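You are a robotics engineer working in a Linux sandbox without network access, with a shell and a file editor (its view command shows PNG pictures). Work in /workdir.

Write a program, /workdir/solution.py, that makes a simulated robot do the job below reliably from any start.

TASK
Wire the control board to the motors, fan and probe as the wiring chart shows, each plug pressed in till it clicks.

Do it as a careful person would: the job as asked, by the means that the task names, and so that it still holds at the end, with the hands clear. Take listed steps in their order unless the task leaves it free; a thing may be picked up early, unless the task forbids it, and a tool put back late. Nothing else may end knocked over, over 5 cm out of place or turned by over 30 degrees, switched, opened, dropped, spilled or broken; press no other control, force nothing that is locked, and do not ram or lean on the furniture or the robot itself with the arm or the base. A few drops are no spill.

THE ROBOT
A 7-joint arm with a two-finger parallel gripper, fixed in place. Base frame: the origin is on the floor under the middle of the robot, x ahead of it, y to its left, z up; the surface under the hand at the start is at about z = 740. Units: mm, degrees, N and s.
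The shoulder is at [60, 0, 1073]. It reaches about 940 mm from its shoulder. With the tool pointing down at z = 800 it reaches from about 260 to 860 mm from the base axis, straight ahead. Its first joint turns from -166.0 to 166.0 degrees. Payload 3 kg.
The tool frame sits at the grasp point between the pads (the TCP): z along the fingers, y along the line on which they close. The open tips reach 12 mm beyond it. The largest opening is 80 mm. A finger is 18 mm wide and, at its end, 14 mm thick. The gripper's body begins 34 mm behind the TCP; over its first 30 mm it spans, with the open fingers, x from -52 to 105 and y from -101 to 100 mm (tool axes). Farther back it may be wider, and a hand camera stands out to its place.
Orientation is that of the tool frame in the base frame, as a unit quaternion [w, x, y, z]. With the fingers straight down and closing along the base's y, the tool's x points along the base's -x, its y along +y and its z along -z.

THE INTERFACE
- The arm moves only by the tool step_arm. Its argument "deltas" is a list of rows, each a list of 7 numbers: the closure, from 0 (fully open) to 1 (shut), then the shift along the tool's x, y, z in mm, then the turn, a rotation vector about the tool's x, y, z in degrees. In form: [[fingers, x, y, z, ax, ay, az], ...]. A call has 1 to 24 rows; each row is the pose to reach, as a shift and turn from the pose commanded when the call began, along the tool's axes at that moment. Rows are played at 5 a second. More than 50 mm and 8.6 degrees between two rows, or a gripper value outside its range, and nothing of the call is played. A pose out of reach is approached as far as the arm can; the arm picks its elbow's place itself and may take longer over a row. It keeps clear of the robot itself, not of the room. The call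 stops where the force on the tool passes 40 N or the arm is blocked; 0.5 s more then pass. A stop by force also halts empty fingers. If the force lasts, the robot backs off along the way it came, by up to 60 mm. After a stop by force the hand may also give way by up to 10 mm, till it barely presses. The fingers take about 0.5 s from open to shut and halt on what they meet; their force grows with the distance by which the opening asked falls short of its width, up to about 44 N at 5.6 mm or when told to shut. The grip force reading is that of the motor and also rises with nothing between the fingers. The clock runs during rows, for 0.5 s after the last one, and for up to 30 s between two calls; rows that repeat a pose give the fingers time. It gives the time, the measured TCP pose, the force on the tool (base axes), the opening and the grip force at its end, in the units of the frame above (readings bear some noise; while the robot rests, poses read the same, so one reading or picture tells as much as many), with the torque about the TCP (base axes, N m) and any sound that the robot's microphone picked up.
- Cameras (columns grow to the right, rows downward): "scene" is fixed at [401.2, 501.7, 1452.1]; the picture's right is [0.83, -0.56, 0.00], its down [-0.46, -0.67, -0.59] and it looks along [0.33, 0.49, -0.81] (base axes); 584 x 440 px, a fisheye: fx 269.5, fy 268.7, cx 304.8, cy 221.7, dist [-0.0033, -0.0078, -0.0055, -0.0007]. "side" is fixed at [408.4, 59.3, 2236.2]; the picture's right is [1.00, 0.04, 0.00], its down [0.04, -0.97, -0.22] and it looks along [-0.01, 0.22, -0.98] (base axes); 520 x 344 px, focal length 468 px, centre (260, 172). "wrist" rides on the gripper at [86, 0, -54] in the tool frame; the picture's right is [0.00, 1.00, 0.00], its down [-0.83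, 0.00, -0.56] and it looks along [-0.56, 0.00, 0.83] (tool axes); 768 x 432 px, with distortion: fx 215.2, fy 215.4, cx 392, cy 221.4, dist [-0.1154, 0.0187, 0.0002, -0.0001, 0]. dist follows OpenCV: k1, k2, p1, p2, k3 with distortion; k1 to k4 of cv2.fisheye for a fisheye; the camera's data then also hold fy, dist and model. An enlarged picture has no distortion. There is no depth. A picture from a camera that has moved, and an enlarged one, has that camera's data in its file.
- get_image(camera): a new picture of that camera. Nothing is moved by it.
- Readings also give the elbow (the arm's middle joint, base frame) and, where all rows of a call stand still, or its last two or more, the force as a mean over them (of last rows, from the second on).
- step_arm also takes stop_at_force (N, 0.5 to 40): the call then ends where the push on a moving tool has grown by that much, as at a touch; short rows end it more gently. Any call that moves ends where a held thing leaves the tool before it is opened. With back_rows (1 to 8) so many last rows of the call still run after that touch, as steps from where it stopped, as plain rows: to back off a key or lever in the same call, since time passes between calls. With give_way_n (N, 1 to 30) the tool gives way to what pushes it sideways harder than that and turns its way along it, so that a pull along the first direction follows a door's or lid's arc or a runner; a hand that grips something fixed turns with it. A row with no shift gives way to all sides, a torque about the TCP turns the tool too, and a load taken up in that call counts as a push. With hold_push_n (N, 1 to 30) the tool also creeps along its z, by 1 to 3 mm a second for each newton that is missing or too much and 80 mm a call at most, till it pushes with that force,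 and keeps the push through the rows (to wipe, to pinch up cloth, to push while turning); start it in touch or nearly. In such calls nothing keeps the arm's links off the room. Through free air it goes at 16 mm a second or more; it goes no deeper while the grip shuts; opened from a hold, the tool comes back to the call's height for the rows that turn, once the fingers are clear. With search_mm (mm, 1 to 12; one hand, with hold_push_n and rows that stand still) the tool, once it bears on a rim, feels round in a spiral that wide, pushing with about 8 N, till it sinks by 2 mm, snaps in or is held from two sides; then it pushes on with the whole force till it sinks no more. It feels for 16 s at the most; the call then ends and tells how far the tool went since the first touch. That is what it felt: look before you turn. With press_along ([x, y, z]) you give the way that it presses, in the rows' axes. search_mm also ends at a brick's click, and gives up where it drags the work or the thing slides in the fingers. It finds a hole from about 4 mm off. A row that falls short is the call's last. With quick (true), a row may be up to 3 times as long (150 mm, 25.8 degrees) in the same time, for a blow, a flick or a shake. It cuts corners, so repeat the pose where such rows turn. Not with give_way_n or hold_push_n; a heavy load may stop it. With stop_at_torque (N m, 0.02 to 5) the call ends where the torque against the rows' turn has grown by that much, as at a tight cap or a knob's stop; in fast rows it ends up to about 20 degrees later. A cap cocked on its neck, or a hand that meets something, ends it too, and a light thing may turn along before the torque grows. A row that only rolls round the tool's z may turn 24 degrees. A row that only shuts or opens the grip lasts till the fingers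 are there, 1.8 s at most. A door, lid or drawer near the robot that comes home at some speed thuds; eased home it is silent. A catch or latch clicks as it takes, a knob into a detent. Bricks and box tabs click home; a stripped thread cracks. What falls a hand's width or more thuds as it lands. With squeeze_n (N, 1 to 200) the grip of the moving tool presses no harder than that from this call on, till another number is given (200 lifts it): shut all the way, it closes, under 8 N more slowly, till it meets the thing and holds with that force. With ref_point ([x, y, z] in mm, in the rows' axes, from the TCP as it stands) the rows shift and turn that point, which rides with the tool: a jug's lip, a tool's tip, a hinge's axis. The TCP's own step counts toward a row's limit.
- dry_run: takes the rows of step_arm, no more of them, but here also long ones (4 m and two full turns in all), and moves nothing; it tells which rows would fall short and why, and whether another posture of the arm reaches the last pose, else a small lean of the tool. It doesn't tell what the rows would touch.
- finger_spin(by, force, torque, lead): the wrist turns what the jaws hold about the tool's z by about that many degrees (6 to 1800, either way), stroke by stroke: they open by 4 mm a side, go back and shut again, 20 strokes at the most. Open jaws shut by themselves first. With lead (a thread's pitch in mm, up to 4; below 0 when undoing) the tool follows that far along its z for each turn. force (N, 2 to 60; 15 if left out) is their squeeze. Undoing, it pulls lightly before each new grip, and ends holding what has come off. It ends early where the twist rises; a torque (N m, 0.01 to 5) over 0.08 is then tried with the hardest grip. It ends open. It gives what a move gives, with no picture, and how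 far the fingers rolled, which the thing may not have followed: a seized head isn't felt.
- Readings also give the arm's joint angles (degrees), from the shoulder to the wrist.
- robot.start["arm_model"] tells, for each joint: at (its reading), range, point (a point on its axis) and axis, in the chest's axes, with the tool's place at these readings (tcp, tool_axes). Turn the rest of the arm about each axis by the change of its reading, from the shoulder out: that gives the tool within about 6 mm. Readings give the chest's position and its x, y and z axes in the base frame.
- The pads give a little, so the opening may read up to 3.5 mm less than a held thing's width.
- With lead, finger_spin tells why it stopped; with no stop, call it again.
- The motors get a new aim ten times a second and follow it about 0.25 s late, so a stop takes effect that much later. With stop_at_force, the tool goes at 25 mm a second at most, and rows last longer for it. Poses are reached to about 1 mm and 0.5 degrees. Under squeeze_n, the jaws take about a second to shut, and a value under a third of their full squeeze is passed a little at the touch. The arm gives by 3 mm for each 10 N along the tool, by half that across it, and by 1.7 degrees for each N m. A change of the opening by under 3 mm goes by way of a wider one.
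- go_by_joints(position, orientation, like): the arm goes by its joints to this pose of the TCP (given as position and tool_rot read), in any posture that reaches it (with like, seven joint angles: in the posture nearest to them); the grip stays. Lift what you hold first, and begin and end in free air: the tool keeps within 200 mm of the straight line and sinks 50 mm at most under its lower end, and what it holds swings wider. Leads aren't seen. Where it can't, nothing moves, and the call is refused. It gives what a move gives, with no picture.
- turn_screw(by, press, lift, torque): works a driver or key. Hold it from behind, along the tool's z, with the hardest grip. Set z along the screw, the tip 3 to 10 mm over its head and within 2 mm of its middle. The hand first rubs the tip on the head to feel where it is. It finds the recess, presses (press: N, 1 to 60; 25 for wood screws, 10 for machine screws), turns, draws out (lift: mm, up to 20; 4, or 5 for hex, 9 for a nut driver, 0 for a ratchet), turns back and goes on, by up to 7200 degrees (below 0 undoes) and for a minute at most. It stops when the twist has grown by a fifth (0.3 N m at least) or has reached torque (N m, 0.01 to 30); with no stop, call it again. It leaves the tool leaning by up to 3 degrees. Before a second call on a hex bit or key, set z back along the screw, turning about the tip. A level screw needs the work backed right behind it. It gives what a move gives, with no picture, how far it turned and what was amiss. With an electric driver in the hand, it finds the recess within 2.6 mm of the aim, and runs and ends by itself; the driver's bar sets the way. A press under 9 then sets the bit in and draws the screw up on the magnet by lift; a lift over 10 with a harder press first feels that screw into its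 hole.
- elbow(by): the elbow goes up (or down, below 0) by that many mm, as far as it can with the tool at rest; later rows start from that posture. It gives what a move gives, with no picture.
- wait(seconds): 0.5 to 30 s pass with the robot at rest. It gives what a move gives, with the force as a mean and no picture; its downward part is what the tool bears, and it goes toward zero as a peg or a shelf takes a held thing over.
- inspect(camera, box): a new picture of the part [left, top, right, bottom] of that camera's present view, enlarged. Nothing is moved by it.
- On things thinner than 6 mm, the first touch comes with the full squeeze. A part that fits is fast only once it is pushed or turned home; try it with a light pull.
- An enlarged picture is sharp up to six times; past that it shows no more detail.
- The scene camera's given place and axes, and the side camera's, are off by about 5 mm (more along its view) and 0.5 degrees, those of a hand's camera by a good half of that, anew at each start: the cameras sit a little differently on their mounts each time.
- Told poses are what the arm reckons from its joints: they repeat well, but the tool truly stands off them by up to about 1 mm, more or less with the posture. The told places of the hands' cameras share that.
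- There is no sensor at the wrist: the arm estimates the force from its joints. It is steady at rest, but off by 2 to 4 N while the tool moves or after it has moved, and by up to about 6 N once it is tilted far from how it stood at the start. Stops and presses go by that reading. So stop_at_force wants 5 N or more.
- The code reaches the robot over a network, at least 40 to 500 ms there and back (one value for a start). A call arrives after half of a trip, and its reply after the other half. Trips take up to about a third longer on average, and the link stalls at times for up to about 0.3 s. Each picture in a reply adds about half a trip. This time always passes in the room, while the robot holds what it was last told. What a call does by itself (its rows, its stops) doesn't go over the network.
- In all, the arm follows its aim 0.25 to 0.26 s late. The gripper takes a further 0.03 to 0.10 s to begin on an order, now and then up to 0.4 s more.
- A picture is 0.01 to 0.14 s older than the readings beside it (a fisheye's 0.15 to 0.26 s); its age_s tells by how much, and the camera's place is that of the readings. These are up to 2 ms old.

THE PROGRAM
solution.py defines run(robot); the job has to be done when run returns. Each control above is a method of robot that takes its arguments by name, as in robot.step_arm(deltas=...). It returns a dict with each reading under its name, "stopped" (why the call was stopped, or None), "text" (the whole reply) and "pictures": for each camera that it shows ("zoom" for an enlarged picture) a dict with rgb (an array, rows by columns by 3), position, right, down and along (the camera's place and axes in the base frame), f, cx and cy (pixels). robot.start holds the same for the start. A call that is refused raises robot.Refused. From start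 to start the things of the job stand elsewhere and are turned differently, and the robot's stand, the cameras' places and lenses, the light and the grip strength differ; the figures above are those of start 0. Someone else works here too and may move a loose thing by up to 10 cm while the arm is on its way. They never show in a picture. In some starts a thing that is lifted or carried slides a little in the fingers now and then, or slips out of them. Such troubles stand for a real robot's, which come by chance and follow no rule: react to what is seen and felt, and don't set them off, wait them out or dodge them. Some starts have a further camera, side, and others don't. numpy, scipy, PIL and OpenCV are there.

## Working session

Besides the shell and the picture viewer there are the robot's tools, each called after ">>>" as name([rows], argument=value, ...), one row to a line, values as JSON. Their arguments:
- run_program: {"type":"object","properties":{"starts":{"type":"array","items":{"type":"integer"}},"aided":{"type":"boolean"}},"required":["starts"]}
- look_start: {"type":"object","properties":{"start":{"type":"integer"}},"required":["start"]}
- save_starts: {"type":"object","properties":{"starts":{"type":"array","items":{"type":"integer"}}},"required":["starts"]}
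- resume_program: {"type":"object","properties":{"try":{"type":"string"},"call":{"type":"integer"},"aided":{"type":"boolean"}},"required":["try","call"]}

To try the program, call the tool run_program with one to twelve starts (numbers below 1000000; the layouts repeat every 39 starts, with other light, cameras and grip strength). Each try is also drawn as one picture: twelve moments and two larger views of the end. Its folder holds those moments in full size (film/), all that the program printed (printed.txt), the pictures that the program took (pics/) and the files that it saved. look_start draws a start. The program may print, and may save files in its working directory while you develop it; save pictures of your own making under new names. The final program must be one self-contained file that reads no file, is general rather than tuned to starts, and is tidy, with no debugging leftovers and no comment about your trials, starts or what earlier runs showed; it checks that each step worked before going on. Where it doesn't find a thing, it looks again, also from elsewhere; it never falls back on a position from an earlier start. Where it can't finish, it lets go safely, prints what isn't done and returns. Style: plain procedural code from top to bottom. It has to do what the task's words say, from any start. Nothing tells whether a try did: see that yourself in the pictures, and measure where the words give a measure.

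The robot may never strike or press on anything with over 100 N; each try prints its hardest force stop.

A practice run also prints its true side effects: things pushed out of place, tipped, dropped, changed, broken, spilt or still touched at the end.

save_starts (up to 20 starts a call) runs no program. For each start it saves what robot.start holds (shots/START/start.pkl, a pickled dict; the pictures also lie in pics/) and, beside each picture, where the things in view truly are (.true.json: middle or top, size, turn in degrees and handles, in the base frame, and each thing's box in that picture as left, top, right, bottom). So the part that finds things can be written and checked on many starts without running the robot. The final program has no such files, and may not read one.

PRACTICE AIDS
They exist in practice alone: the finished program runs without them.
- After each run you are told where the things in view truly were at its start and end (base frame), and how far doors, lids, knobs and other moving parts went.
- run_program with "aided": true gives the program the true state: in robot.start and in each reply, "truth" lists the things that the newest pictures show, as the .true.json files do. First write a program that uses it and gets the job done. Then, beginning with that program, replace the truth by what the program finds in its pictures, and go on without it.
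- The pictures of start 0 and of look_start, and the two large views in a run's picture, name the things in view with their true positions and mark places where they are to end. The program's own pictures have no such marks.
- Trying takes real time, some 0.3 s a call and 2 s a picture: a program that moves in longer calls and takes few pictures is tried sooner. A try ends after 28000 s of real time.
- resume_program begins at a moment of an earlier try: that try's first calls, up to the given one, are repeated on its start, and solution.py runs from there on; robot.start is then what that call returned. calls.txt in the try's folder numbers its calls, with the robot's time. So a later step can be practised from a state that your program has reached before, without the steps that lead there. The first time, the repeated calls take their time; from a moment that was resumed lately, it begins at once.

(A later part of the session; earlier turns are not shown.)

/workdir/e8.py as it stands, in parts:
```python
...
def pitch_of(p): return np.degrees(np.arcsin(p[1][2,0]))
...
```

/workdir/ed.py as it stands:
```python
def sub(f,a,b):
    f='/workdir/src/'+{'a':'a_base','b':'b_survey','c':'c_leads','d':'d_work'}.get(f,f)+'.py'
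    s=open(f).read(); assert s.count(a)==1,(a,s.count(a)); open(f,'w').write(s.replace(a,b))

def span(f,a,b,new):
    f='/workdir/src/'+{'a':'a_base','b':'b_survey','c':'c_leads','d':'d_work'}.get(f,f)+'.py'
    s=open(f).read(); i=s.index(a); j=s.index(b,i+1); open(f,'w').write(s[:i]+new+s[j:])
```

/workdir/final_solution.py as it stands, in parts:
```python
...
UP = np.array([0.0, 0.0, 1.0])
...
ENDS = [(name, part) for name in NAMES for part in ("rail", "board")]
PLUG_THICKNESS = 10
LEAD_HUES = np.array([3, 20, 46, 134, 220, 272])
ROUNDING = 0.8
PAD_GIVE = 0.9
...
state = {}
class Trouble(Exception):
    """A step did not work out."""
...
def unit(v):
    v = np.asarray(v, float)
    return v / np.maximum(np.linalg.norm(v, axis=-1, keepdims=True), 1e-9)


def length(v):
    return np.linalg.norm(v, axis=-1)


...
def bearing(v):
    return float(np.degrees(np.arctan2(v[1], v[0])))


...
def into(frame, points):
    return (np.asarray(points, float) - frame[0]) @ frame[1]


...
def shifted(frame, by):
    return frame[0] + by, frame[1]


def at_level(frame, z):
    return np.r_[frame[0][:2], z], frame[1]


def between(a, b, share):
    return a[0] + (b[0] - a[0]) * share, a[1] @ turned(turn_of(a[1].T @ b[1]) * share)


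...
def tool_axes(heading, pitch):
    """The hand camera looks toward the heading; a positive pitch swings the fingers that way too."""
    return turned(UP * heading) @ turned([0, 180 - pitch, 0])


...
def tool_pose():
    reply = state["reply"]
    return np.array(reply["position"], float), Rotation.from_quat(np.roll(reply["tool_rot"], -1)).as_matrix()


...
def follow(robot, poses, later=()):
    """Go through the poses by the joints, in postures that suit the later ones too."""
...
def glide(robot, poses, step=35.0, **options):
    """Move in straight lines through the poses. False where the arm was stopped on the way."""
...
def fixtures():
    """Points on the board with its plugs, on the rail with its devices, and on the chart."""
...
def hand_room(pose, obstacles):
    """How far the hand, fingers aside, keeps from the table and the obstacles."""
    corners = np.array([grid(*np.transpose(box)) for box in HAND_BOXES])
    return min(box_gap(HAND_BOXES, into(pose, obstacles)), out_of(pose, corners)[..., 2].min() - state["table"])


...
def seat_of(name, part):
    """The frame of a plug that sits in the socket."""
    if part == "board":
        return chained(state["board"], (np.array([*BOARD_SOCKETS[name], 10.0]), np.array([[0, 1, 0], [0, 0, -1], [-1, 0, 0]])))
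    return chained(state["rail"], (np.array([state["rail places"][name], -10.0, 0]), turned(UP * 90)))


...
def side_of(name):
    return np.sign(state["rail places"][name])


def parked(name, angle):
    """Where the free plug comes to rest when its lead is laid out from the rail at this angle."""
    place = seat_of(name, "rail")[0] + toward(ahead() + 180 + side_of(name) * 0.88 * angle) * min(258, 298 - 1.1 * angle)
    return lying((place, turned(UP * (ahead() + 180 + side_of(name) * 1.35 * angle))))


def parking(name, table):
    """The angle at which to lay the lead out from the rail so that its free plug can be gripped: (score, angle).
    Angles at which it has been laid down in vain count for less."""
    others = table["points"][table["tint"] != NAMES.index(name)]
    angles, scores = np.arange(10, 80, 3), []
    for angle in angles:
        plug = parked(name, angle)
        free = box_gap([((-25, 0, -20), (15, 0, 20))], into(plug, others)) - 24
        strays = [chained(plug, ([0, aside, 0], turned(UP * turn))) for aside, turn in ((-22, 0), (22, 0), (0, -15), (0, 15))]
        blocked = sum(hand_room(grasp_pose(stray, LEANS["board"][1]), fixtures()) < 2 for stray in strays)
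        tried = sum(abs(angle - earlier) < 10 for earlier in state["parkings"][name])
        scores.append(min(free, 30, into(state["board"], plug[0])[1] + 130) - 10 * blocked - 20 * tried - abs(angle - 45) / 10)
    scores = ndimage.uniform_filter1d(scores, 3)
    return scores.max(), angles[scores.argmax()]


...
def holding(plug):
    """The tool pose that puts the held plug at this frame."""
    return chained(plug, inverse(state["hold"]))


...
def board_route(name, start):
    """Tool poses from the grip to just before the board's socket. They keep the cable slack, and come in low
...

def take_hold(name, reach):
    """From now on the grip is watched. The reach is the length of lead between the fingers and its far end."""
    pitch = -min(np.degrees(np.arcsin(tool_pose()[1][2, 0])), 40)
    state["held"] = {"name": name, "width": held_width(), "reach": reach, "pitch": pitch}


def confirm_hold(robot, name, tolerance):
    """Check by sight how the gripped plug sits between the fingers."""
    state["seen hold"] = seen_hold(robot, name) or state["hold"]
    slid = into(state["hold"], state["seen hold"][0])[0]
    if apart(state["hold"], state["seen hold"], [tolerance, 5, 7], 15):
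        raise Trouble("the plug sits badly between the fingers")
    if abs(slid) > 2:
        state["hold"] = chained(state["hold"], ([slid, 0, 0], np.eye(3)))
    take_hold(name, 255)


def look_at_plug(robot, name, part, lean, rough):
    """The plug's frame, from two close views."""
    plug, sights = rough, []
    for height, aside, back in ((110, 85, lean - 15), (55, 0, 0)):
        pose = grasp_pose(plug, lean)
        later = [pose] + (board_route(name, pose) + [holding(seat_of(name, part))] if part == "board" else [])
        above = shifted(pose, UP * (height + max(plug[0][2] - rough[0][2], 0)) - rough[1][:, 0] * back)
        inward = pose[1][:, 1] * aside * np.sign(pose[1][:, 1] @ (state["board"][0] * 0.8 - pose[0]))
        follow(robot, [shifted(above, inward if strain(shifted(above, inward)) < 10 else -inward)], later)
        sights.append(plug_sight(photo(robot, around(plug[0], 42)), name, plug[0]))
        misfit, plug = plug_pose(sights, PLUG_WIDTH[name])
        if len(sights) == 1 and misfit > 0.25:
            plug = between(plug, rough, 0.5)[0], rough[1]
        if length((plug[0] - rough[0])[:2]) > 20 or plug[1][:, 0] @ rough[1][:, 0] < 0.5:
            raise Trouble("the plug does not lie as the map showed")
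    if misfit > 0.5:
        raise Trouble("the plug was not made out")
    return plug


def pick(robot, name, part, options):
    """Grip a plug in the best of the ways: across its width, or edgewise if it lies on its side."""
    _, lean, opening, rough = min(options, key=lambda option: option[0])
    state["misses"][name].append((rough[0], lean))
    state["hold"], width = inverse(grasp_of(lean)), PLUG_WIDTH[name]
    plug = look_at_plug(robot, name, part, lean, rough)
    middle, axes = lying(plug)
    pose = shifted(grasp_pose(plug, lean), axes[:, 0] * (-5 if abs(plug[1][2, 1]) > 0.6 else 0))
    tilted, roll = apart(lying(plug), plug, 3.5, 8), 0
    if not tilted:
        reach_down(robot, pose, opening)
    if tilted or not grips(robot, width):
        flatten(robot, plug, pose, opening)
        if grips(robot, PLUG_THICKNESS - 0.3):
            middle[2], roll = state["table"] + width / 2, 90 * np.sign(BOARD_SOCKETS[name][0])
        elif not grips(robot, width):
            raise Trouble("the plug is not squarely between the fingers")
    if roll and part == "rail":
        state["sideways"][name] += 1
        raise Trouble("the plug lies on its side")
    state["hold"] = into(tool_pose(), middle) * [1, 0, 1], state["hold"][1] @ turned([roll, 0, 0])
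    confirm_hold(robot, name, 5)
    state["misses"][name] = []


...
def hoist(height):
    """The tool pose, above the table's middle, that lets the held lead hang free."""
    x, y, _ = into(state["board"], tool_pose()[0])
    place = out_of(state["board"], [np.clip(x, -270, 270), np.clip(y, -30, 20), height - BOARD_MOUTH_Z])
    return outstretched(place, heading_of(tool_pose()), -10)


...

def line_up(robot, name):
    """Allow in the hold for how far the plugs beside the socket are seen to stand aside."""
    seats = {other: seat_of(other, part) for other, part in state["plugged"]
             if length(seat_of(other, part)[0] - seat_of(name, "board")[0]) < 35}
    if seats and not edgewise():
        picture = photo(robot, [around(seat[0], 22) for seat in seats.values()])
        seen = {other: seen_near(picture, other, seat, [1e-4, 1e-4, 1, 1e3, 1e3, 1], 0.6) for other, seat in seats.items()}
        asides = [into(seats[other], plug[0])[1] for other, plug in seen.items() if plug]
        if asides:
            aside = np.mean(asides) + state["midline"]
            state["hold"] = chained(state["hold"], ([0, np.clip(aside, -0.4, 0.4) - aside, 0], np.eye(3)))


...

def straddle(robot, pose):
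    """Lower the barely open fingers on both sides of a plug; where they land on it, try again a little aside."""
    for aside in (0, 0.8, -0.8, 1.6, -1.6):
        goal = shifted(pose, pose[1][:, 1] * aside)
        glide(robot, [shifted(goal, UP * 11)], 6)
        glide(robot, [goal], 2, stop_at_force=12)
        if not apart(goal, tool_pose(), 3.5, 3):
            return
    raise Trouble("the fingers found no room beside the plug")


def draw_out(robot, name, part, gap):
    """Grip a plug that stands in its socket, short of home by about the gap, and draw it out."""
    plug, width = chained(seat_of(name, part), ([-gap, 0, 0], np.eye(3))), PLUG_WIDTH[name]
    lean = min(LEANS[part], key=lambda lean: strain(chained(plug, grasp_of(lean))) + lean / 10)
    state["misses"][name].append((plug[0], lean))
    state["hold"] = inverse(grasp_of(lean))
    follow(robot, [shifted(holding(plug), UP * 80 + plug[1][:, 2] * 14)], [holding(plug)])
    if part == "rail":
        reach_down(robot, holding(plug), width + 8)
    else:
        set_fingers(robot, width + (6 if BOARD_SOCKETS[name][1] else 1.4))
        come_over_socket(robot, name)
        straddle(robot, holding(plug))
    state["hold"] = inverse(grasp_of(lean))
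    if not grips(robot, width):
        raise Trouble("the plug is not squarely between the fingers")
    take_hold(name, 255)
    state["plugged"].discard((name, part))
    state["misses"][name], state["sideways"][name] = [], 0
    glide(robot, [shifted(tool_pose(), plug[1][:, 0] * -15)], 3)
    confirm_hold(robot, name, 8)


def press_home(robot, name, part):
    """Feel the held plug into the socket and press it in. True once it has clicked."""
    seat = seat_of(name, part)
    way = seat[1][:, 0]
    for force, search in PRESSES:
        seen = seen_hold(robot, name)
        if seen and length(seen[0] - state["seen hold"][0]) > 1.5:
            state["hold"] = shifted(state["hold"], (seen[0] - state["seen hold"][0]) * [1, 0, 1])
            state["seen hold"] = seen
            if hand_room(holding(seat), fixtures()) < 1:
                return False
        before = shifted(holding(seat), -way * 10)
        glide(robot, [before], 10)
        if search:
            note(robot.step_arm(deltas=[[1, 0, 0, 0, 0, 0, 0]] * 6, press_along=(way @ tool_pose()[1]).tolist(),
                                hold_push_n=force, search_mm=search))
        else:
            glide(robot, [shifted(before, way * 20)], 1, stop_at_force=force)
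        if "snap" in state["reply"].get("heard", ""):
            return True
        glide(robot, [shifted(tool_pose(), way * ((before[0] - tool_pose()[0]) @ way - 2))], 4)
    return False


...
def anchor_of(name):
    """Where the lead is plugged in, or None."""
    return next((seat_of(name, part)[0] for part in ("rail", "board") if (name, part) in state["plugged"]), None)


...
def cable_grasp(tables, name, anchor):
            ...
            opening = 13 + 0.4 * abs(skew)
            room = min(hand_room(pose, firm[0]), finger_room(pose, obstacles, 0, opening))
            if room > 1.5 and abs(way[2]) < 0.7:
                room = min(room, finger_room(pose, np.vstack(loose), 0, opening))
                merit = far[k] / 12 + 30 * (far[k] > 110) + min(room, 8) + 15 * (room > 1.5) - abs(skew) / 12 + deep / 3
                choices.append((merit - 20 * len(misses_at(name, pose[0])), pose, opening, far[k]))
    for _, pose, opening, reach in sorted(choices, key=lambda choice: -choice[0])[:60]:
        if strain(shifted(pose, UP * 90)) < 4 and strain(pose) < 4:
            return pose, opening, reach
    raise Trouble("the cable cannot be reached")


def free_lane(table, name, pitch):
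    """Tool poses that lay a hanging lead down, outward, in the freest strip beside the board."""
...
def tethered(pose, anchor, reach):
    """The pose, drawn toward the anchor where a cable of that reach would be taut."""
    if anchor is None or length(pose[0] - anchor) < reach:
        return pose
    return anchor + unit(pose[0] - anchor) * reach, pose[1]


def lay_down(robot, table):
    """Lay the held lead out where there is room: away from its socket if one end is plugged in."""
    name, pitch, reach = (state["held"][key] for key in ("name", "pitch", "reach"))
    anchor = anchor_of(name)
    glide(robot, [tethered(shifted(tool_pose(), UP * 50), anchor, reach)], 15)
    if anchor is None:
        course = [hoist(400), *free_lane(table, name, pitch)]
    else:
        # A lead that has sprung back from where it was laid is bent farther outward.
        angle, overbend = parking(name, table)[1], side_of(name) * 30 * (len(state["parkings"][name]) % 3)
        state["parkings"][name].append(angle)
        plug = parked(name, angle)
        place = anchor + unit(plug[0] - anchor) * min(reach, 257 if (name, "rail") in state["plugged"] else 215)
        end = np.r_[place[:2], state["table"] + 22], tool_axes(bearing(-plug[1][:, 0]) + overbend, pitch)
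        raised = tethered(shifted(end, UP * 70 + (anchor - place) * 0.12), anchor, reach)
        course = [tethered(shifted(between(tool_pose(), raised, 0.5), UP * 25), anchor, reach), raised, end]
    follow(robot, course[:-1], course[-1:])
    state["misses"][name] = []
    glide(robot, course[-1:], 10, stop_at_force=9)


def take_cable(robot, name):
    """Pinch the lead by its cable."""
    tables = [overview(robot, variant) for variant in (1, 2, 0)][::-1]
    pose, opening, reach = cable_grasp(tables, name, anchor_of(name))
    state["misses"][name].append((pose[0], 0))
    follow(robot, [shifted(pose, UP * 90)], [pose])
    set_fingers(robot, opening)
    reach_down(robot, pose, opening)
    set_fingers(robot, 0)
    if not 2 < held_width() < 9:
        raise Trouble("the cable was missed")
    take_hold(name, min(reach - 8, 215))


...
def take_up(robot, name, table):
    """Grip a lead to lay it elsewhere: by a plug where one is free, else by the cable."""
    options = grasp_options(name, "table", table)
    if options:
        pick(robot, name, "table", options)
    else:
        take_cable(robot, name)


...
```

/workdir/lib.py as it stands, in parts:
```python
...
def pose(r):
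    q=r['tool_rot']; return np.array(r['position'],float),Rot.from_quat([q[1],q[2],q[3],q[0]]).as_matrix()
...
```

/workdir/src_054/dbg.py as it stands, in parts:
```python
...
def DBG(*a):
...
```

```bash
cd /workdir && cat src/c_mchart.py && cat t64.py && cat dev.py && cat ev2.sh
```

```text
# ---------------------------------------------------------------- reading the chart and the labels

def first_words(patch):
    """The dark writing on a pale patch, up to each gap that may end a word: its shape, and its width over its height."""
    grey = blurred(patch.mean(2), 0.7)
    ink = np.percentile(grey, 80) - grey
    marks = ndimage.label(ink > 0.45 * ink[8:-8, 8:-8].max())[0]
    rim, third = np.r_[0, marks[[0, -1]].ravel(), marks[:, [0, -1]].ravel()], len(marks) // 3
    dark = np.isin(marks, np.setdiff1d(marks[third:-third, 12:-12], rim)) & (np.bincount(marks.ravel())[marks] > 25)
    if not dark.any():
        raise Trouble("a label is blank")
    rows, columns = np.flatnonzero(dark.any(1)), np.flatnonzero(dark.any(0))
    words = []
    for last in columns[np.r_[np.diff(columns) > 0.4 * len(rows), True]]:
        word = ink[rows[0]:rows[-1] + 1, columns[0]:last + 1]
        shape = blurred(cv2.resize(word, (48, 20), interpolation=cv2.INTER_AREA), 1.3).ravel()
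        words.append((unit(shape - shape.mean()), word.shape[1] / word.shape[0]))
    return words


def read_names(patches, names):
    """Which of the names each patch begins with; each name stands on one of them."""
    models = [first_words(cv2.putText(np.full((90, 330, 3), 255, np.uint8), name, (10, 70), cv2.FONT_HERSHEY_SIMPLEX, 2.3,
                                      (0, 0, 0), 9))[-1] for name in names]
    likeness = np.array([[max(shape @ model - abs(np.log(aspect / usual)) for shape, aspect in words) for model, usual in models]
                         for words in map(first_words, patches)])
    rows, columns = linear_sum_assignment(likeness, maximize=True)
    DBG("READ", np.round(likeness[rows, columns], 2).tolist(), np.round(np.sort(likeness, 1)[:, -2], 2).tolist(), columns)
    if likeness[rows, columns].min() < 0.1 or (likeness.argmax(1) != columns).sum() > 1:
        raise Trouble("the labels could not be read")
    return [names[k] for k in columns]


def chart_bars(picture):
    """The six coloured bars that stand for the leads, from the top: the pixels of their two ends, and their hues."""
    hue, saturation, value = cv2.cvtColor(blurred(picture["rgb"] / state["white"], 0.8), cv2.COLOR_RGB2HSV).transpose(2, 0, 1)
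    colourful = saturation * value
    mask = (saturation > 0.25) & (colourful > 15) & (colourful > 0.45 * cv2.dilate(colourful, disc(5)))
    _, labels, sizes, _ = cv2.connectedComponentsWithStats(mask.astype(np.uint8))
    right, down = (state["rail"][1].T @ camera_of(picture)[1])[[0, 2], :2] * [[1], [-1]]
    bars = []
    for label in np.flatnonzero(sizes[1:, cv2.CC_STAT_AREA] > 100) + 1:
        pixels = np.argwhere(labels == label)[:, ::-1]
        way = np.linalg.eigh(np.cov(pixels.T))[1][:, ::-1]
        along, across = ((pixels - pixels.mean(0)) @ (way * np.sign(right @ way[:, 0]))).T
        share = (along - along.min()) / np.ptp(along)
        if 6 < np.ptp(along) / (np.ptp(across) + 1) < 16:
            tint = np.angle(np.sum((colourful * np.exp(1j * np.radians(hue)))[labels == label]), deg=True)
            bars.append((np.array([pixels[share < 0.11].mean(0), pixels[share > 0.89].mean(0)]), tint))
    for ends, _ in bars:
        span = ends[1] - ends[0]
        stack = [bar for bar in bars if length(bar[0] - ends).max() < length(span)
                 and np.abs((bar[0] - ends) @ span).max() < 0.25 * span @ span]
        if len(stack) == len(NAMES):
            return [np.array(column) for column in zip(*sorted(stack, key=lambda bar: bar[0].mean(0) @ down))]
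    raise Trouble("the wiring chart was not found")


def sheet_pixels(ends, places):
    """Pixels of places on the chart, counted in rows from the first bar and in bar lengths from the bars' left ends."""
    sheet = cv2.findHomography(grid(range(len(NAMES)), [0, 1]).reshape(-1, 2), ends.reshape(-1, 2))[0]
    return cv2.perspectiveTransform(places, sheet).astype(np.float32)


def chart_frame(picture):
    """The chart's frame: amid its lower edge, with y up the sheet."""
    lens, corners = camera_of(picture)[0], sheet_pixels(chart_bars(picture)[0], grid([6.24], [-0.97, 1.99]))[0]
    left, right = at_height(lens, lens + [ray_through(picture, corner) for corner in corners], state["table"] + 3)
    return (left + right) / 2, turned(UP * bearing(right - left)) @ turned([60, 0, 0])


def read_chart(picture):
    """The chart's rows as (device on the rail, hue of the lead, socket on the board)."""
    ends, hues = chart_bars(picture)
    columns = []
    for left, right in ((-0.92, -0.08), (1.08, 1.78)):
        cells = [grid(row + np.linspace(-0.68, 0.36, 49), np.arange(left, right, 0.005)) for row in range(len(NAMES))]
        patches = [cv2.remap(picture["rgb"], sheet_pixels(ends, cell), None, cv2.INTER_CUBIC) for cell in cells]
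        columns.append(read_names(patches, NAMES))
    leads = linear_sum_assignment(wrapped(hues[:, None] - LEAD_HUES) ** 2)[1]
    DBG("HUES", hues)
    return list(zip(columns[0], LEAD_HUES[leads], columns[1]))


def read_rail(picture):
    """Each device's place along the rail: the fan and the probe by their sockets' size, the motors by their labels."""
    places = {}
    for width in set(PLUG_WIDTH.values()):
        names, spots = [name for name in NAMES if PLUG_WIDTH[name] == width], [x for x, size in RAIL_SOCKETS if size == width]
        if len(names) > 1:
            label = grid(np.arange(-20, 20, 0.3), np.arange(33, 11.5, -0.3), [24.5])[:, :, 0].swapaxes(0, 1)
            names = read_names([unwarp(picture, out_of(state["rail"], label + [x, 0, 0])) for x in spots], names)
        places.update(zip(names, spots))
    return places


def read_wiring(robot, x, pitch, distance):
    """Learn each lead's colour and its place on the rail; a lead goes by the name of its socket on the board."""
    go_look(robot, out_of(state["rail"], [x, 190, 110]), ahead(), pitch, distance)
    picture = photo(robot, out_of(state["rail"], grid([x - 330, x + 330], [170], [0, 200])))
    DBGKEEP("chart", picture)
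    state["white"] = white_of(picture["rgb"])
    state["chart"] = chart_frame(picture)
    rows = read_chart(photo(robot, out_of(state["chart"], grid([-225, 225], [0, 250], [0]))))
    places = read_rail(photo(robot, out_of(state["rail"], grid([-140, 140], [0, 45], [25]))))
    state["hues"] = np.array([hue for name in NAMES for _, hue, socket in rows if socket == name])
    state["rail places"] = {socket: places[device] for device, _, socket in rows}
    DBG("WIRING", state["hues"], state["rail places"])


import glob,re,numpy as np
num=lambda s:[float(x) for x in re.findall(r'-?\d+\.?\d*',s)]
for f in sorted(glob.glob('runs/0[345]*/dbg.txt')):
    L=open(f).read().split('\n')
    for i,l in enumerate(L):
        if ' LINE ' in l and 'near X' in L[i-2] and 'near Z' in L[i-1]:
            j=next((j for j in range(i,min(i+12,len(L))) if 'PRESS' in L[j]),None)
            if not j: continue
            mv=[re.search(r'\. (\[.*?\]) F (\[.*?\])',x) for x in L[i-3:j]]; mv=[(num(m[1]),num(m[2])) for m in mv if m]
            if len(mv)!=4: continue
            t=[num(x)[1] for x in L[j-2:j]]
            ax,az=num(L[i-2].split('near')[1])[2],num(L[i-1].split('near')[1])[2]
            print(f[5:17],'X %.1f Z %.1f L %.1f'%(ax,az,num(l)[-1]),'x',[round(m[0][0]+15,1) for m in mv],'Fz',mv[1][1][2],mv[2][1][2],'dz %.1f'%(mv[2][0][2]-mv[1][0][2]),'t %.0f'%(t[1]-t[0]),'ok' if 'snap' in L[j] else 'FAIL')
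import glob,pickle,json,time,sys
from mont import *
for f in sorted(glob.glob('/workdir/src/[a-z]_*.py')): exec(compile(open(f).read(),f,'exec'))
np.set_printoptions(precision=2,suppress=True,linewidth=190)
LOG=[]
def DBG(*a): LOG.append(a)
def draw_plug(p,fr,w,im=None,col=(255,0,255)):
    im=p['rgb'].copy() if im is None else im
    for b in ((-10,10,-w/2,w/2,-5,5),(10,17,-w/2+1.5,w/2-1.5,-3.5,3.5)):
        px=(project(p,out_of(fr,grid(b[:2],b[2:4],b[4:]).reshape(8,3)))*16).astype(int)
        for i in range(8):
            for j in (1,2,4):
                if not i&j: cv2.line(im,tuple(px[i]),tuple(px[i|j]),col,1,cv2.LINE_AA,4)
    return im
def truths(s):
    T=[]
    for f in glob.glob(f'/workdir/shots/{s%39}/pics/*.true.json'):
        t=json.load(open(f)); T+=t['things'] if isinstance(t,dict) else t
    return T
def kept(run,pat='k*'):
    o=[]
    for f in sorted(glob.glob(f'/workdir/runs/{run}/{pat}.pkl')):
        tag,p,more=pickle.load(open(f,'rb')); p['rgb']=cv2.imdecode(p['rgb'],1); p['file']=f.split('/')[-1][:-4]; o.append((p,*more))
    return o
def load_state(run,k=0):
    state.update(pickle.load(open(sorted(glob.glob(f'/workdir/runs/{run}/state*.pkl'))[k],'rb')))
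def zooms(run):
    "call number -> picture, from the run's own pics"
    calls=[int(l.split()[0]) for l in open(f'/workdir/runs/{run}/calls.txt') if l.split()[-1] in ('inspect',)]
    fs=sorted(glob.glob(f'/workdir/runs/{run}/pics/*_zoom.png'),key=lambda f:int(f.split('/')[-1].split('_')[0]))
    return dict(zip(calls[-len(fs):],fs))
def loadpic(f): return dict(json.load(open(f[:-3]+'json')),rgb=cv2.imread(f)[...,::-1].copy(),on_hand=True)
PAL=np.array([[255,255,0],[0,255,0],[0,90,255],[200,0,255],[255,0,0],[255,140,0],[0,0,0]],np.uint8)
def topv(im): return np.ascontiguousarray(im.swapaxes(0,1)[::-1])
RP={"FAN": -180, "Y": -108, "X": -36, "FEED": 36, "Z": 108, "PROBE": 180}
def layout(k):
    load_state('009_start2',1); B=pickle.load(open('/workdir/boards.pkl','rb'))[k]
    st=pickle.load(open(f'/workdir/shots/{k}/start.pkl','rb'))
    state.update(board=(B[0],B[1]),chest=B[2],arm=st['arm_model'],reply=st,table=740.)
    state.update({'plugged':set(),'held width':None}); state['rail']=(out_of(state['board'],[0,120,8]),B[1])
def put(pose,q=None):
    if q is None: q=postures(pose)[0][0]
    state['reply']=dict(state['reply'],position=pose[0],tool_rot=np.roll(Rotation.from_matrix(pose[1]).as_quat(),1)); state['reply']['joint angles']=q
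def stray_of(steps):
    a,qa=tool_pose(),joint_angles(); o=[]
    for b,qb in steps:
        S=np.linspace(0,1,11); tcp=arm_poses(qa+S[:,None]*(qb-qa))[0]; d=tcp-(a[0]+S[:,None]*(b[0]-a[0])); o.append((length(d).max(),d[:,2].min(),np.abs(qb-qa).max())); a,qa=b,qb
    return np.array(o)
def survey_pics(run,n=7):
    load_state(run,0)
    fs=sorted(glob.glob(f'/workdir/runs/{run}/pics/*_zoom.png'),key=lambda f:int(f.split('/')[-1].split('_')[0]))[:n]
    P=[]
    for f in fs:
        p=loadpic(f); p['tool']=chained(camera_of(p),inverse(state['mount'])); P.append(p)
    return P
def state_at(run,call):
    fs=sorted(glob.glob(f'/workdir/runs/{run}/state*.pkl')); f=[f for f in fs if int(f[-7:-4])<=call][-1]; state.update(pickle.load(open(f,'rb')))
def table_at(run,call):
    global go_look,photo,DBGMAP
    P=pickle.load(open(f'/workdir/runs/{run}/o{call:03d}.pkl','rb')); P=[dict(p,rgb=cv2.imdecode(p['rgb'],1)) for p in P]
    keep=go_look,photo; go_look=lambda *a:None; photo=lambda *a:P.pop(0); DBGMAP=lambda *a:None
    t=overview(None,0); go_look,photo=keep; return t
def rebuild(run):
    "state after survey and chart, from the pictures of a run of the tidy build; returns call -> picture loader"
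    global go_look,photo
    class R:
        start=pickle.load(open(f'/workdir/shots/{run.split("start")[1]}/start.pkl','rb')); Refused=KeyError
    begin(R); Z=zooms(run); fs=list(Z.values())
    def pic(f):
        p=loadpic(f); p['tool']=chained(camera_of(p),inverse(state['mount'])); return p
    keep=go_look,photo; go_look=lambda *a:None; photo=lambda *a:pic(fs.pop(0))
    survey(R); read_wiring(R,*CHART_VIEWS[0]); go_look,photo=keep
    return {c:(lambda f=f:pic(f)) for c,f in Z.items()}
def DBGKEEP(*a): pass
def pics_of(run):
    import os
    if not os.path.exists(f'/workdir/runs/{run}/state000.pkl'):
        rebuild(run); pickle.dump(dict(state),open(f'/workdir/runs/{run}/state000.pkl','wb'))
    load_state(run,0)
    def pic(f):
        p=loadpic(f); p['tool']=chained(camera_of(p),inverse(state['mount'])); return p
    return {c:(lambda f=f:pic(f)) for c,f in zooms(run).items()}
def table_of(P,c):
    global go_look,photo,DBGMAP
    DBGMAP=lambda *a:None
    L=[P[c](),P[c+1]()]; keep=go_look,photo; go_look=lambda *a:None; photo=lambda *a:L.pop(0); t=overview(None,0); go_look,photo=keep; return t
for r in $(ls runs | grep ^$1); do echo; echo == $r; sh ev.sh $r 300 100 | grep -vE "width|STOP stopped in row 1[0-9]: the|PICK.*\] [1-9]$|CHECK loose set|CHECK kept [0-9]+ [0-9]+ $|REFUSED" | sed 's/ F \[.*EXTRA//' | head -${2:-32} | tr '\n' ';'; done
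```

```bash
cd /workdir && ls runs | sed 's/_start.*//' | uniq -c | tail -30; df -h . | tail -1; nproc
```

```text
      6 022
      6 023
     12 024
     12 025
      1 026
      1 027
      1 028
      1 029
      1 030
      1 031
     12 032
      1 038
      1 039
     10 040
     10 041
      1 042
      1 043
      1 044
     12 045
     12 046
      2 048
      3 049
      5 050
      4 051
      6 052
      6 053
      6 054
     12 055
     12 056
      4 058
/dev/vda        252G   28G   54G  34% /
2
```

```bash
cd /workdir && python t64.py | awk '{print}' | tail -70; cat ev.sh; cat lg.sh
```

```text
032_start156 X 0.3 Z 1.5 L 1.0 x [0.0, 0.3, 0.9, 0.5] Fz 0.2 -0.8 dz -1.8 t 4 ok
040_start170 X -0.4 Z 1.2 L 0.6 x [-0.4, 0.5, -0.3, 0.0] Fz 2.0 9.3 dz -0.9 t 8 ok
040_start279 X 0.5 Z 0.7 L 0.5 x [0.0, 0.5, -0.1, 0.4] Fz -3.3 -1.6 dz -0.7 t 4 ok
041_start169 X -1.1 Z 0.6 L 0.5 x [-0.2, 1.2, -0.4, -0.2] Fz 0.5 -0.4 dz -1.7 t 4 ok
041_start242 X -0.6 Z 0.2 L 0.1 x [0.0, -0.1, -0.3, 0.4] Fz 2.3 6.9 dz -0.2 t 4 ok
041_start254 X -1.8 Z -0.4 L -0.7 x [0.6, -0.1, -0.1, -0.7] Fz 0.1 0.7 dz -0.8 t 4 ok
041_start270 X -0.5 Z 0.3 L 0.1 x [-0.5, 0.5, 0.6, -0.1] Fz -0.7 -0.2 dz -1.7 t 4 ok
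041_start272 X 1.5 Z 2.9 L 1.6 x [-0.1, 1.0, 0.5, 1.2] Fz -1.2 -1.7 dz -2.2 t 4 ok
041_start276 X -0.5 Z 0.4 L -0.1 x [-0.8, 0.2, 0.4, 0.2] Fz -1.9 0.2 dz -2.7 t 4 ok
041_start284 X -0.7 Z 0.4 L 0.1 x [-0.3, 0.4, 0.5, 0.3] Fz 0.9 1.2 dz -1.8 t 4 ok
049_start409 X -1.3 Z 1.6 L 0.9 x [-0.5, 0.8, 0.8, 0.1] Fz 0.7 1.5 dz -1.0 t 4 ok
049_start409 X -1.2 Z 1.3 L 0.8 x [0.5, -0.2, 1.1, -0.2] Fz 0.3 1.2 dz -1.0 t 4 ok
049_start421 X -0.3 Z 0.9 L 1.1 x [0.4, 0.2, 1.4, 0.3] Fz 1.0 0.3 dz 1.4 t 5 ok
049_start428 X -0.2 Z 2.6 L 0.8 x [0.1, 0.4, 0.0, 0.0] Fz 0.9 1.1 dz -2.3 t 4 ok
050_start397 X 0.0 Z -0.4 L 0.1 x [0.4, 0.4, -0.4, 3.6] Fz 4.5 10.8 dz -0.5 t 17 FAIL
050_start403 X -0.0 Z 1.0 L 0.5 x [0.4, 0.1, -0.2, 0.5] Fz -0.3 0.3 dz -2.0 t 9 ok
050_start428 X -0.2 Z 1.8 L 0.8 x [0.4, -0.5, 0.7, -0.2] Fz 0.0 0.3 dz -1.7 t 4 ok
051_start403 X -0.7 Z 0.3 L 0.8 x [-0.6, 0.9, 0.1, 0.9] Fz -0.5 0.5 dz -2.4 t 8 ok
052_start433 X 0.0 Z 0.3 L 0.3 x [0.2, -0.5, 0.4, 0.2] Fz 0.8 -2.0 dz -2.9 t 4 ok
052_start436 X 0.3 Z 0.9 L 0.1 x [-0.4, -0.1, 0.6, -0.3] Fz -0.1 0.5 dz -1.1 t 4 ok
052_start442 X -0.6 Z 0.2 L -0.2 x [0.8, -0.3, 0.5, -0.7] Fz -1.0 -0.2 dz -0.9 t 4 ok
053_start428 X 0.3 Z 2.2 L 0.8 x [0.9, 0.1, 0.9, 0.3] Fz 1.9 2.1 dz -3.0 t 4 ok
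053_start442 X -0.3 Z 1.2 L 0.2 x [0.2, 0.6, -0.1, 0.4] Fz 0.7 0.0 dz -2.0 t 8 ok
054_start428 X -0.2 Z 2.1 L 0.7 x [0.0, -0.4, 0.7, 0.0] Fz 1.6 1.6 dz -2.0 t 4 ok
058_start458 X -0.7 Z 0.3 L -0.5 x [0.0, -0.7, -0.8, 5.6] Fz 3.5 9.0 dz -0.2 t 17 FAIL
058_start458 X -1.2 Z 0.1 L -0.8 x [-0.4, 0.2, -0.3, -0.3] Fz 0.3 -0.1 dz -1.2 t 4 ok
# ev.sh run [n]
grep -E "FLATTEN|LAYDOWN|PICK|PRESS|TROUBLE|REFUSED|SLID|SHIFT|CHECK|pop|thud|left the" runs/$1/dbg.txt | grep -v "loose set() standing set()" | grep -vE "PRESS.*snap$" | sed 's/array//g; s/  */ /g; s/\[ /[/g; s/ \]/]/g; s/\.[0-9]*//g; s/[(),]//g' | cut -c1-${3:-100} | head -${2:-40}
# lg.sh run from to
awk -v a=$2 -v b=$3 '{n=substr($1,2)+0; if(n>=a&&n<=b)print}' runs/$1/dbg.txt | grep -v " park " | sed 's/array//g; s/  */ /g; s/\[ /[/g; s/ \]/]/g' | cut -c1-${4:-130}
```

```bash
cd /workdir && for f in fake.py slip2.py t66.py t42.py mont.py; do echo "## $f"; cat $f 2>/dev/null || cat src/$f; done; grep -ho "heard.*" runs/05*/dbg.txt | sort | uniq -c | sort -rn | head -20
```

```text
## fake.py

LIMIT[0]=900
_look=look_at_sockets; DONE=[]
def look_at_sockets(robot):
    present,standing,home=_look(robot)
    if len(state["plugged"])==12 and len(DONE)<2:
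        name=NAMES[(int(robot.start["position"][0]*10)+3*len(DONE))%6]; DONE.append(name); DBG("SHIFT fake",name); home.discard((name,"board"))
    return present,standing,home
## slip2.py

LIMIT[0]=1200
_swing=swing_to; SLIPS=set(); RNG=np.random.default_rng()
def swing_to(robot,pose,posture,splits=3):
    _swing(robot,pose,posture,splits); h=state["held"]
    if h and h["width"]>8 and h["name"] not in SLIPS and len(SLIPS)<4 and (h["name"],"rail") in state["plugged"] and abs(into(state["board"],tool_pose()[0])[0])<130 and RNG.random()<0.4:
        SLIPS.add(h["name"]); DBG("SHIFT EMULATED SLIP",h["name"],into(state["board"],tool_pose()[0]))
        robot.step_arm(deltas=[[1-(held_width()+8)/80,0,0,0,0,0,0]]*4)
        set_fingers(robot,0)
## t66.py
from dev import *
from multiprocessing import Pool
def job(run):
    K=kept(run,'k*check'); o=[]
    for k in range(0,len(K)-3,4):
        if [x[1] for x in K[k:k+4]]!=['board','board','rail','rail']: continue
        c=int(K[k][0]['file'][1:].split('_')[0])
        try: state_at(run,c)
        except Exception: continue
        for n in NAMES:
            if (n,'rail') not in state['plugged']: continue
            seat=seat_of(n,'rail'); r=[]
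            for p,_ in K[k+2:k+4]:
                t=tints(p['rgb']); face=5
                sh=lambda m,a,b:sample(m,project(p,out_of(seat,grid(a,b,[face])))).mean()
                if sh(t==NAMES.index(n),range(-9,2),range(-4,5))<0.3: break
                cor=min(sh(t>=0,(5,6,7),s*np.linspace(1.5,PLUG_WIDTH[n]/2-2,4)) for s in (-1,1))
                f=seen_near(p,n,seat,[1e-4,1e-4,1,1e3,1e3,1e-4],0.45)
                r.append([cor]+([*into(seat,f[0])[:2],turn_of(seat[1].T@f[1])[2],LOG[-1][2]] if f else [np.nan]*4))
            if len(r)==2: o.append((run,c,n,np.array(r)))
    return o
runs=[r.split('/')[-1] for r in sorted(glob.glob('runs/05[348]*')+glob.glob('runs/04[019]*'))]
R=sum(Pool(6).map(job,runs),[]); A=np.array([r[3] for r in R]); print(A.shape,'nan',np.isnan(A[:,:,1]).sum())
print(np.nanpercentile(A.reshape(-1,5),[0.5,5,50,95,99.5],axis=0))
for r in R:
    if np.nanmax(np.abs(r[3][:,3]),initial=0)>5 or r[3][:,0].min()<0.8: print(r[:3],r[3].T.round(1).tolist())
## t42.py
import glob,sys,cv2,numpy as np
from mont import *
ims=[];lab=[]
for r in sorted(glob.glob('runs/'+sys.argv[1]+'*')):
    fs=sorted(glob.glob(r+'/pics/*_zoom.png'),key=lambda f:int(f.split('/')[-1].split('_')[0]))
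    for f in (fs[-4],fs[-1]): ims.append(cv2.imread(f)); lab.append(r[-3:])
mont(ims,cols=4,w=440,rgb=False,labels=lab)
## mont.py
import cv2,numpy as np
def mont(ims,name='/workdir/v/a.png',cols=3,w=512,h=None,rgb=True,labels=None):
    h=h or int(w*ims[0].shape[0]/ims[0].shape[1]); o=[]
    for k,i in enumerate(ims):
        if i.ndim==2: i=np.dstack([i]*3)
        s=min(w/i.shape[1],h/i.shape[0]); j=cv2.resize(i,(int(i.shape[1]*s),int(i.shape[0]*s)),interpolation=cv2.INTER_AREA if s<1 else cv2.INTER_CUBIC)
        c=np.zeros((h,w,3),np.uint8); c[:j.shape[0],:j.shape[1]]=j[...,::-1] if rgb else j
        cv2.putText(c,str(labels[k] if labels else k),(3,15),0,.5,(0,255,255),1); o.append(c)
    while len(o)%cols: o.append(o[0]*0)
    cv2.imwrite(name,np.vstack([np.hstack(o[i:i+cols]) for i in range(0,len(o),cols)]))
    405 heard': 'snap', 'stopped in row 6': 'it sank and bears again, or is held from two sides; the commanded pose is now the measured one'}
     66 heard': 'pop'}
     11 heard': 'snap', 'stops so far': '1, the hardest at 40 N', 'stopped in row 6': 'it sank and bears again, or is held from two sides; the commanded pose is now the measured one'}
      9 heard': 'thud'}
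      2 heard': 'snap', 'stopped in row 20': "the force on the tool changed by as much as was asked; the commanded pose now lies on the row's line, as far along as the tool got"}
      1 heard': 'snap', 'stopped in row 19': "the force on the tool changed by as much as was asked; the commanded pose now lies on the row's line, as far along as the tool got"}
      1 heard': 'snap', 'stopped in row 18': "the force on the tool changed by as much as was asked; the commanded pose now lies on the row's line, as far along as the tool got"}
      1 heard': 'pop, pop'}
```

```bash
cd /workdir && grep -h "PRESS" runs/03[2-9]*/dbg.txt runs/0[45]*/dbg.txt | awk '{ok=($NF=="snap")?"ok":"FAIL"; print $4,$5,ok}' | sort | uniq -c; grep "PRESS" runs/03[2-9]*/dbg.txt runs/0[45]*/dbg.txt | grep -v "snap$" | cut -c6-110; grep "FLUSH" runs/05[2348]*/dbg.txt | sed 's/.*FLUSH [A-Z]* //; s/[][]/ /g' | awk '{s[$1]+=$2; q[$1]+=$2*$2; n[$1]++} END{for(k in s) print k, s[k]/n[k], sqrt(q[k]/n[k]-(s[k]/n[k])^2)}'
```

```text
      1 FAN board FAIL
     66 FAN board ok
      1 FAN rail FAIL
     64 FAN rail ok
      4 FEED board FAIL
     76 FEED board ok
      2 FEED rail FAIL
     79 FEED rail ok
      7 PROBE board FAIL
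     64 PROBE board ok
     66 PROBE rail ok
      1 X board FAIL
     70 X board ok
      1 X rail FAIL
     76 X rail ok
      6 Y board FAIL
     75 Y board ok
      1 Y rail FAIL
     74 Y rail ok
     84 Z board ok
      5 Z rail FAIL
     76 Z rail ok
040_start233/dbg.txt:[40 75.2] PRESS FEED rail [-0.9 -0.2  3.5] 
040_start233/dbg.txt:[174 315.3] PRESS Z rail [-1.2 -0.7  4.1] 
040_start233/dbg.txt:[178 323.8] PRESS Z rail [-0.8 -2.3  4. ] 
040_start233/dbg.txt:[325 580.5] PRESS Y board [-6.9 -0.3 -2.6] 
040_start288/dbg.txt:[176 275.4] PRESS FEED rail [-1.4 -1.7  5.3] 
041_start263/dbg.txt:[393 603.5] PRESS PROBE board [-0.6  3.   2.2] 
041_start263/dbg.txt:[397 609.6] PRESS PROBE board [-0.1 -0.5  2.1] 
041_start272/dbg.txt:[174 269.1] PRESS Z rail [-0.6 -1.1  5.3] 
043_start254/dbg.txt:[107 171.1] PRESS Z rail [-3.   1.7  1.3] 
043_start254/dbg.txt:[313 500.0] PRESS Y rail [-4.7  1.2  0.2] 
044_start272/dbg.txt:[265 407.4] PRESS Y board [-3.8 -0.8 -0.9] 
044_start272/dbg.txt:[392 603.6] PRESS PROBE board [-2.7  1.7  4.5] 
044_start272/dbg.txt:[396 615.4] PRESS PROBE board [-1.7  1.5  1.2] 
048_start409/dbg.txt:[587 836.0] PRESS FAN board [-7.4 -0.1  0.7] 8 
049_start421/dbg.txt:[490 784.2] PRESS FEED board [-6.8 -0.1  0.4] 6 
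050_start397/dbg.txt:[405 706.6] PRESS Y board [-6.8  3.6  7.1] 7 
050_start409/dbg.txt:[164 270.7] PRESS Z rail [-2.3  1.5  1.9] 4 
050_start428/dbg.txt:[164 244.9] PRESS X rail [-4.5  1.2 -0.1] 4 
051_start403/dbg.txt:[73 125.0] PRESS X board [0.3 1.2 0.6] 1 
053_start436/dbg.txt:[794 1143.2] PRESS PROBE board [6.1 1.6 1.9] 8 
053_start436/dbg.txt:[798 1150.3] PRESS PROBE board [ 3.6 -0.3  0.6] 8 
053_start436/dbg.txt:[802 1171.4] PRESS PROBE board [7.8 5.9 7.7] 8 
053_start439/dbg.txt:[448 683.9] PRESS FEED board [2.  0.7 6.8] 5 
053_start439/dbg.txt:[452 690.1] PRESS FEED board [-3.5  0.4 -0.5] 5 
053_start439/dbg.txt:[456 696.0] PRESS FEED board [ 3.2 -0.6 -0.2] 5 
058_start458/dbg.txt:[267 416.8] PRESS Y board [-6.1  5.7 10. ] 7 
058_start458/dbg.txt:[271 421.7] PRESS Y board [-12.   -1.5   1.1] 7 
058_start458/dbg.txt:[275 440.6] PRESS Y board [-6.5  0.1  8.8] 7 
board 0.111029 1.28433
rail 0.653472 0.958001
```

```bash
cd /workdir && cat > e70.py <<'EOF'
from ed import *
# --- pressing between two plugs
sub('d','''def line_up(robot, name):
    """Allow in the hold for how far the plugs beside the socket are seen to stand aside."""
    seats = {other: seat_of(other, part) for other, part in state["plugged"]
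             if length(seat_of(other, part)[0] - seat_of(name, "board")[0]) < 35}
''','''def neighbours(name, part):
    """The frames of the plugs that stand close beside the socket."""
    return {end[0]: seat_of(*end) for end in state["plugged"] if length(seat_of(*end)[0] - seat_of(name, part)[0]) < 35}


def line_up(robot, name):
    """Allow in the hold for how far the plugs beside the socket are seen to stand aside."""
    seats = neighbours(name, "board")
''')
span('d','def straddle(','def draw_out(','''def ease_down(robot, pose, height):
    """Lower the fingers by the height to a pose beside plugs; where they land on one, try again a little aside.
    True once they are there."""
    for aside in (0, 0.8, -0.8, 1.6, -1.6):
        goal = shifted(pose, pose[1][:, 1] * aside)
        glide(robot, [at_level(tool_pose(), goal[0][2] + height), shifted(goal, UP * height)], 6)
        glide(robot, [goal], 2, stop_at_force=12)
        DBG("EASE", aside, into(state["board"], tool_pose()[0]) - into(state["board"], goal[0]))
        if tool_pose()[0][2] < goal[0][2] + 2.5:
            return True
    return False


''')
sub('d','''        straddle(robot, holding(plug))
''','''        if not ease_down(robot, holding(plug), 11):
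            raise Trouble("the fingers found no room beside the plug")
''')
sub('d','''        glide(robot, [before], 10)
        if search:
''','''        if len(neighbours(name, part)) < 2:
            glide(robot, [before], 10)
        else:
            search = min(search, 4) if ease_down(robot, shifted(before, way * 3), 6) else 0
        if search:
''')
sub('d','''    """Feel the held plug into the socket and press it in. True once it has clicked."""
''','''    """Feel the held plug into the socket and press it in. True once it has clicked.
    Between two plugs, feeling around while the fingers rest on one of them would lever it out."""
''')
# --- laying a tethered lead
span('d','def lay_down(','def take_cable(','''def parking_course(name, table, start, reach):
    """Tool poses that lay a lead out from the socket that holds it, from a grip at that reach along it.
    A lead that has sprung back from where it was laid is bent farther outward."""
    anchor = anchor_of(name)
    if anchor is None:
        return []
    plug, overbend = parked(name, parking(name, table)[1]), side_of(name) * 30 * (len(state["parkings"][name]) % 3)
    place = anchor + unit(plug[0] - anchor) * min(reach, LEAD_REACH if (name, "rail") in state["plugged"] else 215)
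    end = np.r_[place[:2], state["table"] + 22], tool_axes(bearing(-plug[1][:, 0]) + overbend, pitch_of(start))
    while hand_room(end, fixtures()) < 4:
        end = shifted(end, UP * 5)
    lifted = tethered(shifted(start, UP * 50), anchor, reach)
    raised = tethered(shifted(end, UP * 70 + (anchor - place) * 0.12), anchor, reach)
    return [lifted, tethered(shifted(between(lifted, raised, 0.5), UP * 25), anchor, reach), raised, end]


def lay_down(robot, table):
    """Lay the held lead out where there is room: away from its socket if one end is plugged in."""
    name, pitch, reach = (state["held"][key] for key in ("name", "pitch", "reach"))
    DBG("LAYDOWN", name)
    course = parking_course(name, table, tool_pose(), reach, pitch)
    if course:
        state["parkings"][name].append(parking(name, table)[1])
        DBG("SHIFT to", state["parkings"][name], course[-1][0][2] - state["table"])
    else:
        course = [shifted(tool_pose(), UP * 50), hoist(400), *free_lane(table, name, pitch)]
    glide(robot, course[:1], 15)
    follow(robot, course[1:-1], course[-1:])
    state["misses"][name] = []
    glide(robot, course[-1:], 10, stop_at_force=9)


''')
sub('d','def parking_course(name, table, start, reach):','def parking_course(name, table, start, reach, pitch):')
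sub('d','overbend, pitch_of(start))','overbend, pitch)')
sub('a','PLUG_THICKNESS = 10\n','PLUG_THICKNESS = 10\nLEAD_REACH = 255\n')
s=open('src/d_work.py').read(); open('src/d_work.py','w').write(s.replace('take_hold(name, 255)','take_hold(name, LEAD_REACH)'))
sub('d','''    follow(robot, [shifted(pose, UP * 90)], [pose])
''','''    follow(robot, [shifted(pose, UP * 90)], [pose, *parking_course(name, tables[0], pose, reach, 0)])
''')
sub('d','take_hold(name, min(reach - 8, 215))','take_hold(name, reach)')
sub('d','return pose, opening, reach\n','return pose, opening, min(reach - 8, 215)\n')
sub('d','np.arange(10, 80, 3)','np.arange(10, 74, 3)')
sub('d','''def look_at_plug(robot, name, part, lean, rough):
''','''def way_on(name, part, table, grasp, lean):
    """The tool poses that follow a grasp, where the lead's other end is plugged in and the wrist must not unwind."""
    if part == "board":
        return [*board_route(name, grasp), holding(seat_of(name, part))]
    return parking_course(name, table, grasp, LEAD_REACH, -lean) if part == "table" else []


def look_at_plug(robot, name, part, table, lean, rough):
''')
sub('d','''        later = [pose] + (board_route(name, pose) + [holding(seat_of(name, part))] if part == "board" else [])
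''','''        later = [pose, *way_on(name, part, table, pose, lean)]
''')
sub('d','def pick(robot, name, part, options):','def pick(robot, name, part, table, options):')
sub('d','look_at_plug(robot, name, part, lean, rough)\n','look_at_plug(robot, name, part, table, lean, rough)\n')
s=open('src/d_work.py').read(); open('src/d_work.py','w').write(s.replace('        pick(robot, name, part, options)','        pick(robot, name, part, table, options)').replace('pick(robot, name, "table", options)','pick(robot, name, "table", table, options)'))
EOF
python e70.py && sh mk.sh && cp final_solution.py solution.py; cat t65.py; python t65.py | tail -30
```

```text
import glob,re,numpy as np,collections
num=lambda s:[float(x) for x in re.findall(r'-?\d+\.?\d*',s)]
R=collections.defaultdict(list)
for f in sorted(glob.glob('runs/0[345]*/dbg.txt')):
    L=open(f).read().split('\n'); name=None
    for i,l in enumerate(L):
        if ' PICK ' in l: name=l.split()[3]
        if ' LAY ' in l:
            a=num(l.split('LAY')[1]); j=next((j for j in range(i,len(L)) if ' PICK ' in L[j]),None)
            if j and f'PICK {name} board' in L[j]:
                v=num(L[j].split('board')[1])
                if len(v)==4: R[{'X':'in','FEED':'in','Y':'mid','Z':'mid'}.get(name,'out'),int(a[0]//8*8)].append((v[3]>0,v[1]-a[2],abs(v[2])-(180-1.35*a[0])))
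for k in sorted(R):
    v=np.array(R[k]); print(k,len(v),'bad',int((1-v[:,0]).sum()),'dy %.0f±%.0f dh %.0f±%.0f'%(v[:,1].mean(),v[:,1].std(),v[:,2].mean(),v[:,2].std()))
# big wrist turns while holding a tethered lead
for f in sorted(glob.glob('runs/05*/dbg.txt')):
    L=open(f).read().split('\n')
    for i,l in enumerate(L):
        if 'LAYDOWN' in l:
            q=[]
            for x in L[i:i+12]:
                m=re.search(r' w ([\d.]+) (\[.*?\])',x)
                if m:
                    if q and float(m[1])>w+2: break
                    w=float(m[1]); q.append(num(m[2]))
            q=np.array(q)
            if len(q)>1 and np.abs(np.diff(q[:,6])).max()>170: print(f[5:17],l,w,q[:,6])
('in', 40) 38 bad 3 dy 12±21 dh -7±13
('in', 48) 26 bad 3 dy 0±13 dh -7±7
('in', 56) 31 bad 7 dy 10±18 dh -10±16
('in', 64) 31 bad 0 dy 3±19 dh -7±6
('in', 72) 10 bad 3 dy -1±16 dh -6±4
('mid', 16) 1 bad 0 dy -2±0 dh -3±0
('mid', 24) 1 bad 0 dy 11±0 dh -12±0
('mid', 32) 12 bad 1 dy 14±31 dh -3±13
('mid', 40) 97 bad 3 dy 13±20 dh -10±9
('mid', 48) 10 bad 0 dy 3±4 dh -4±3
('mid', 56) 8 bad 0 dy 12±11 dh -10±3
('mid', 64) 8 bad 0 dy 16±8 dh -11±2
('mid', 72) 2 bad 1 dy 16±6 dh -14±4
('out', 40) 127 bad 0 dy 9±14 dh -13±7
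050_start421 [870 1378.4] LAYDOWN X 1.9 [-170. -167.   87.   90.   94.   97.   99.]
052_start433 [553 831.5] LAYDOWN X 2.5 [   8.   85. -187. -181.]
052_start436 [186 284.0] LAYDOWN PROBE 12.1 [ 87. 110. -79. -78. -82. -85. -86.]
053_start439 [63 102.0] LAYDOWN PROBE 12.0 [-196. -201. -201. -201. -203.   76.   67.   72.]
054_start436 [498 706.9] LAYDOWN PROBE 12.1 [ 87. 110. -79. -78. -82. -85. -86.]
058_start461 [97 196.4] LAYDOWN X 2.5 [-194. -202.  112.   92.   92.]
058_start461 [167 337.5] LAYDOWN X 2.2 [ -23.   72. -191. -188.]
058_start464 [163 261.7] LAYDOWN FEED 2.3 [  82.   75.  -98.  -97. -103. -108. -111.]
```

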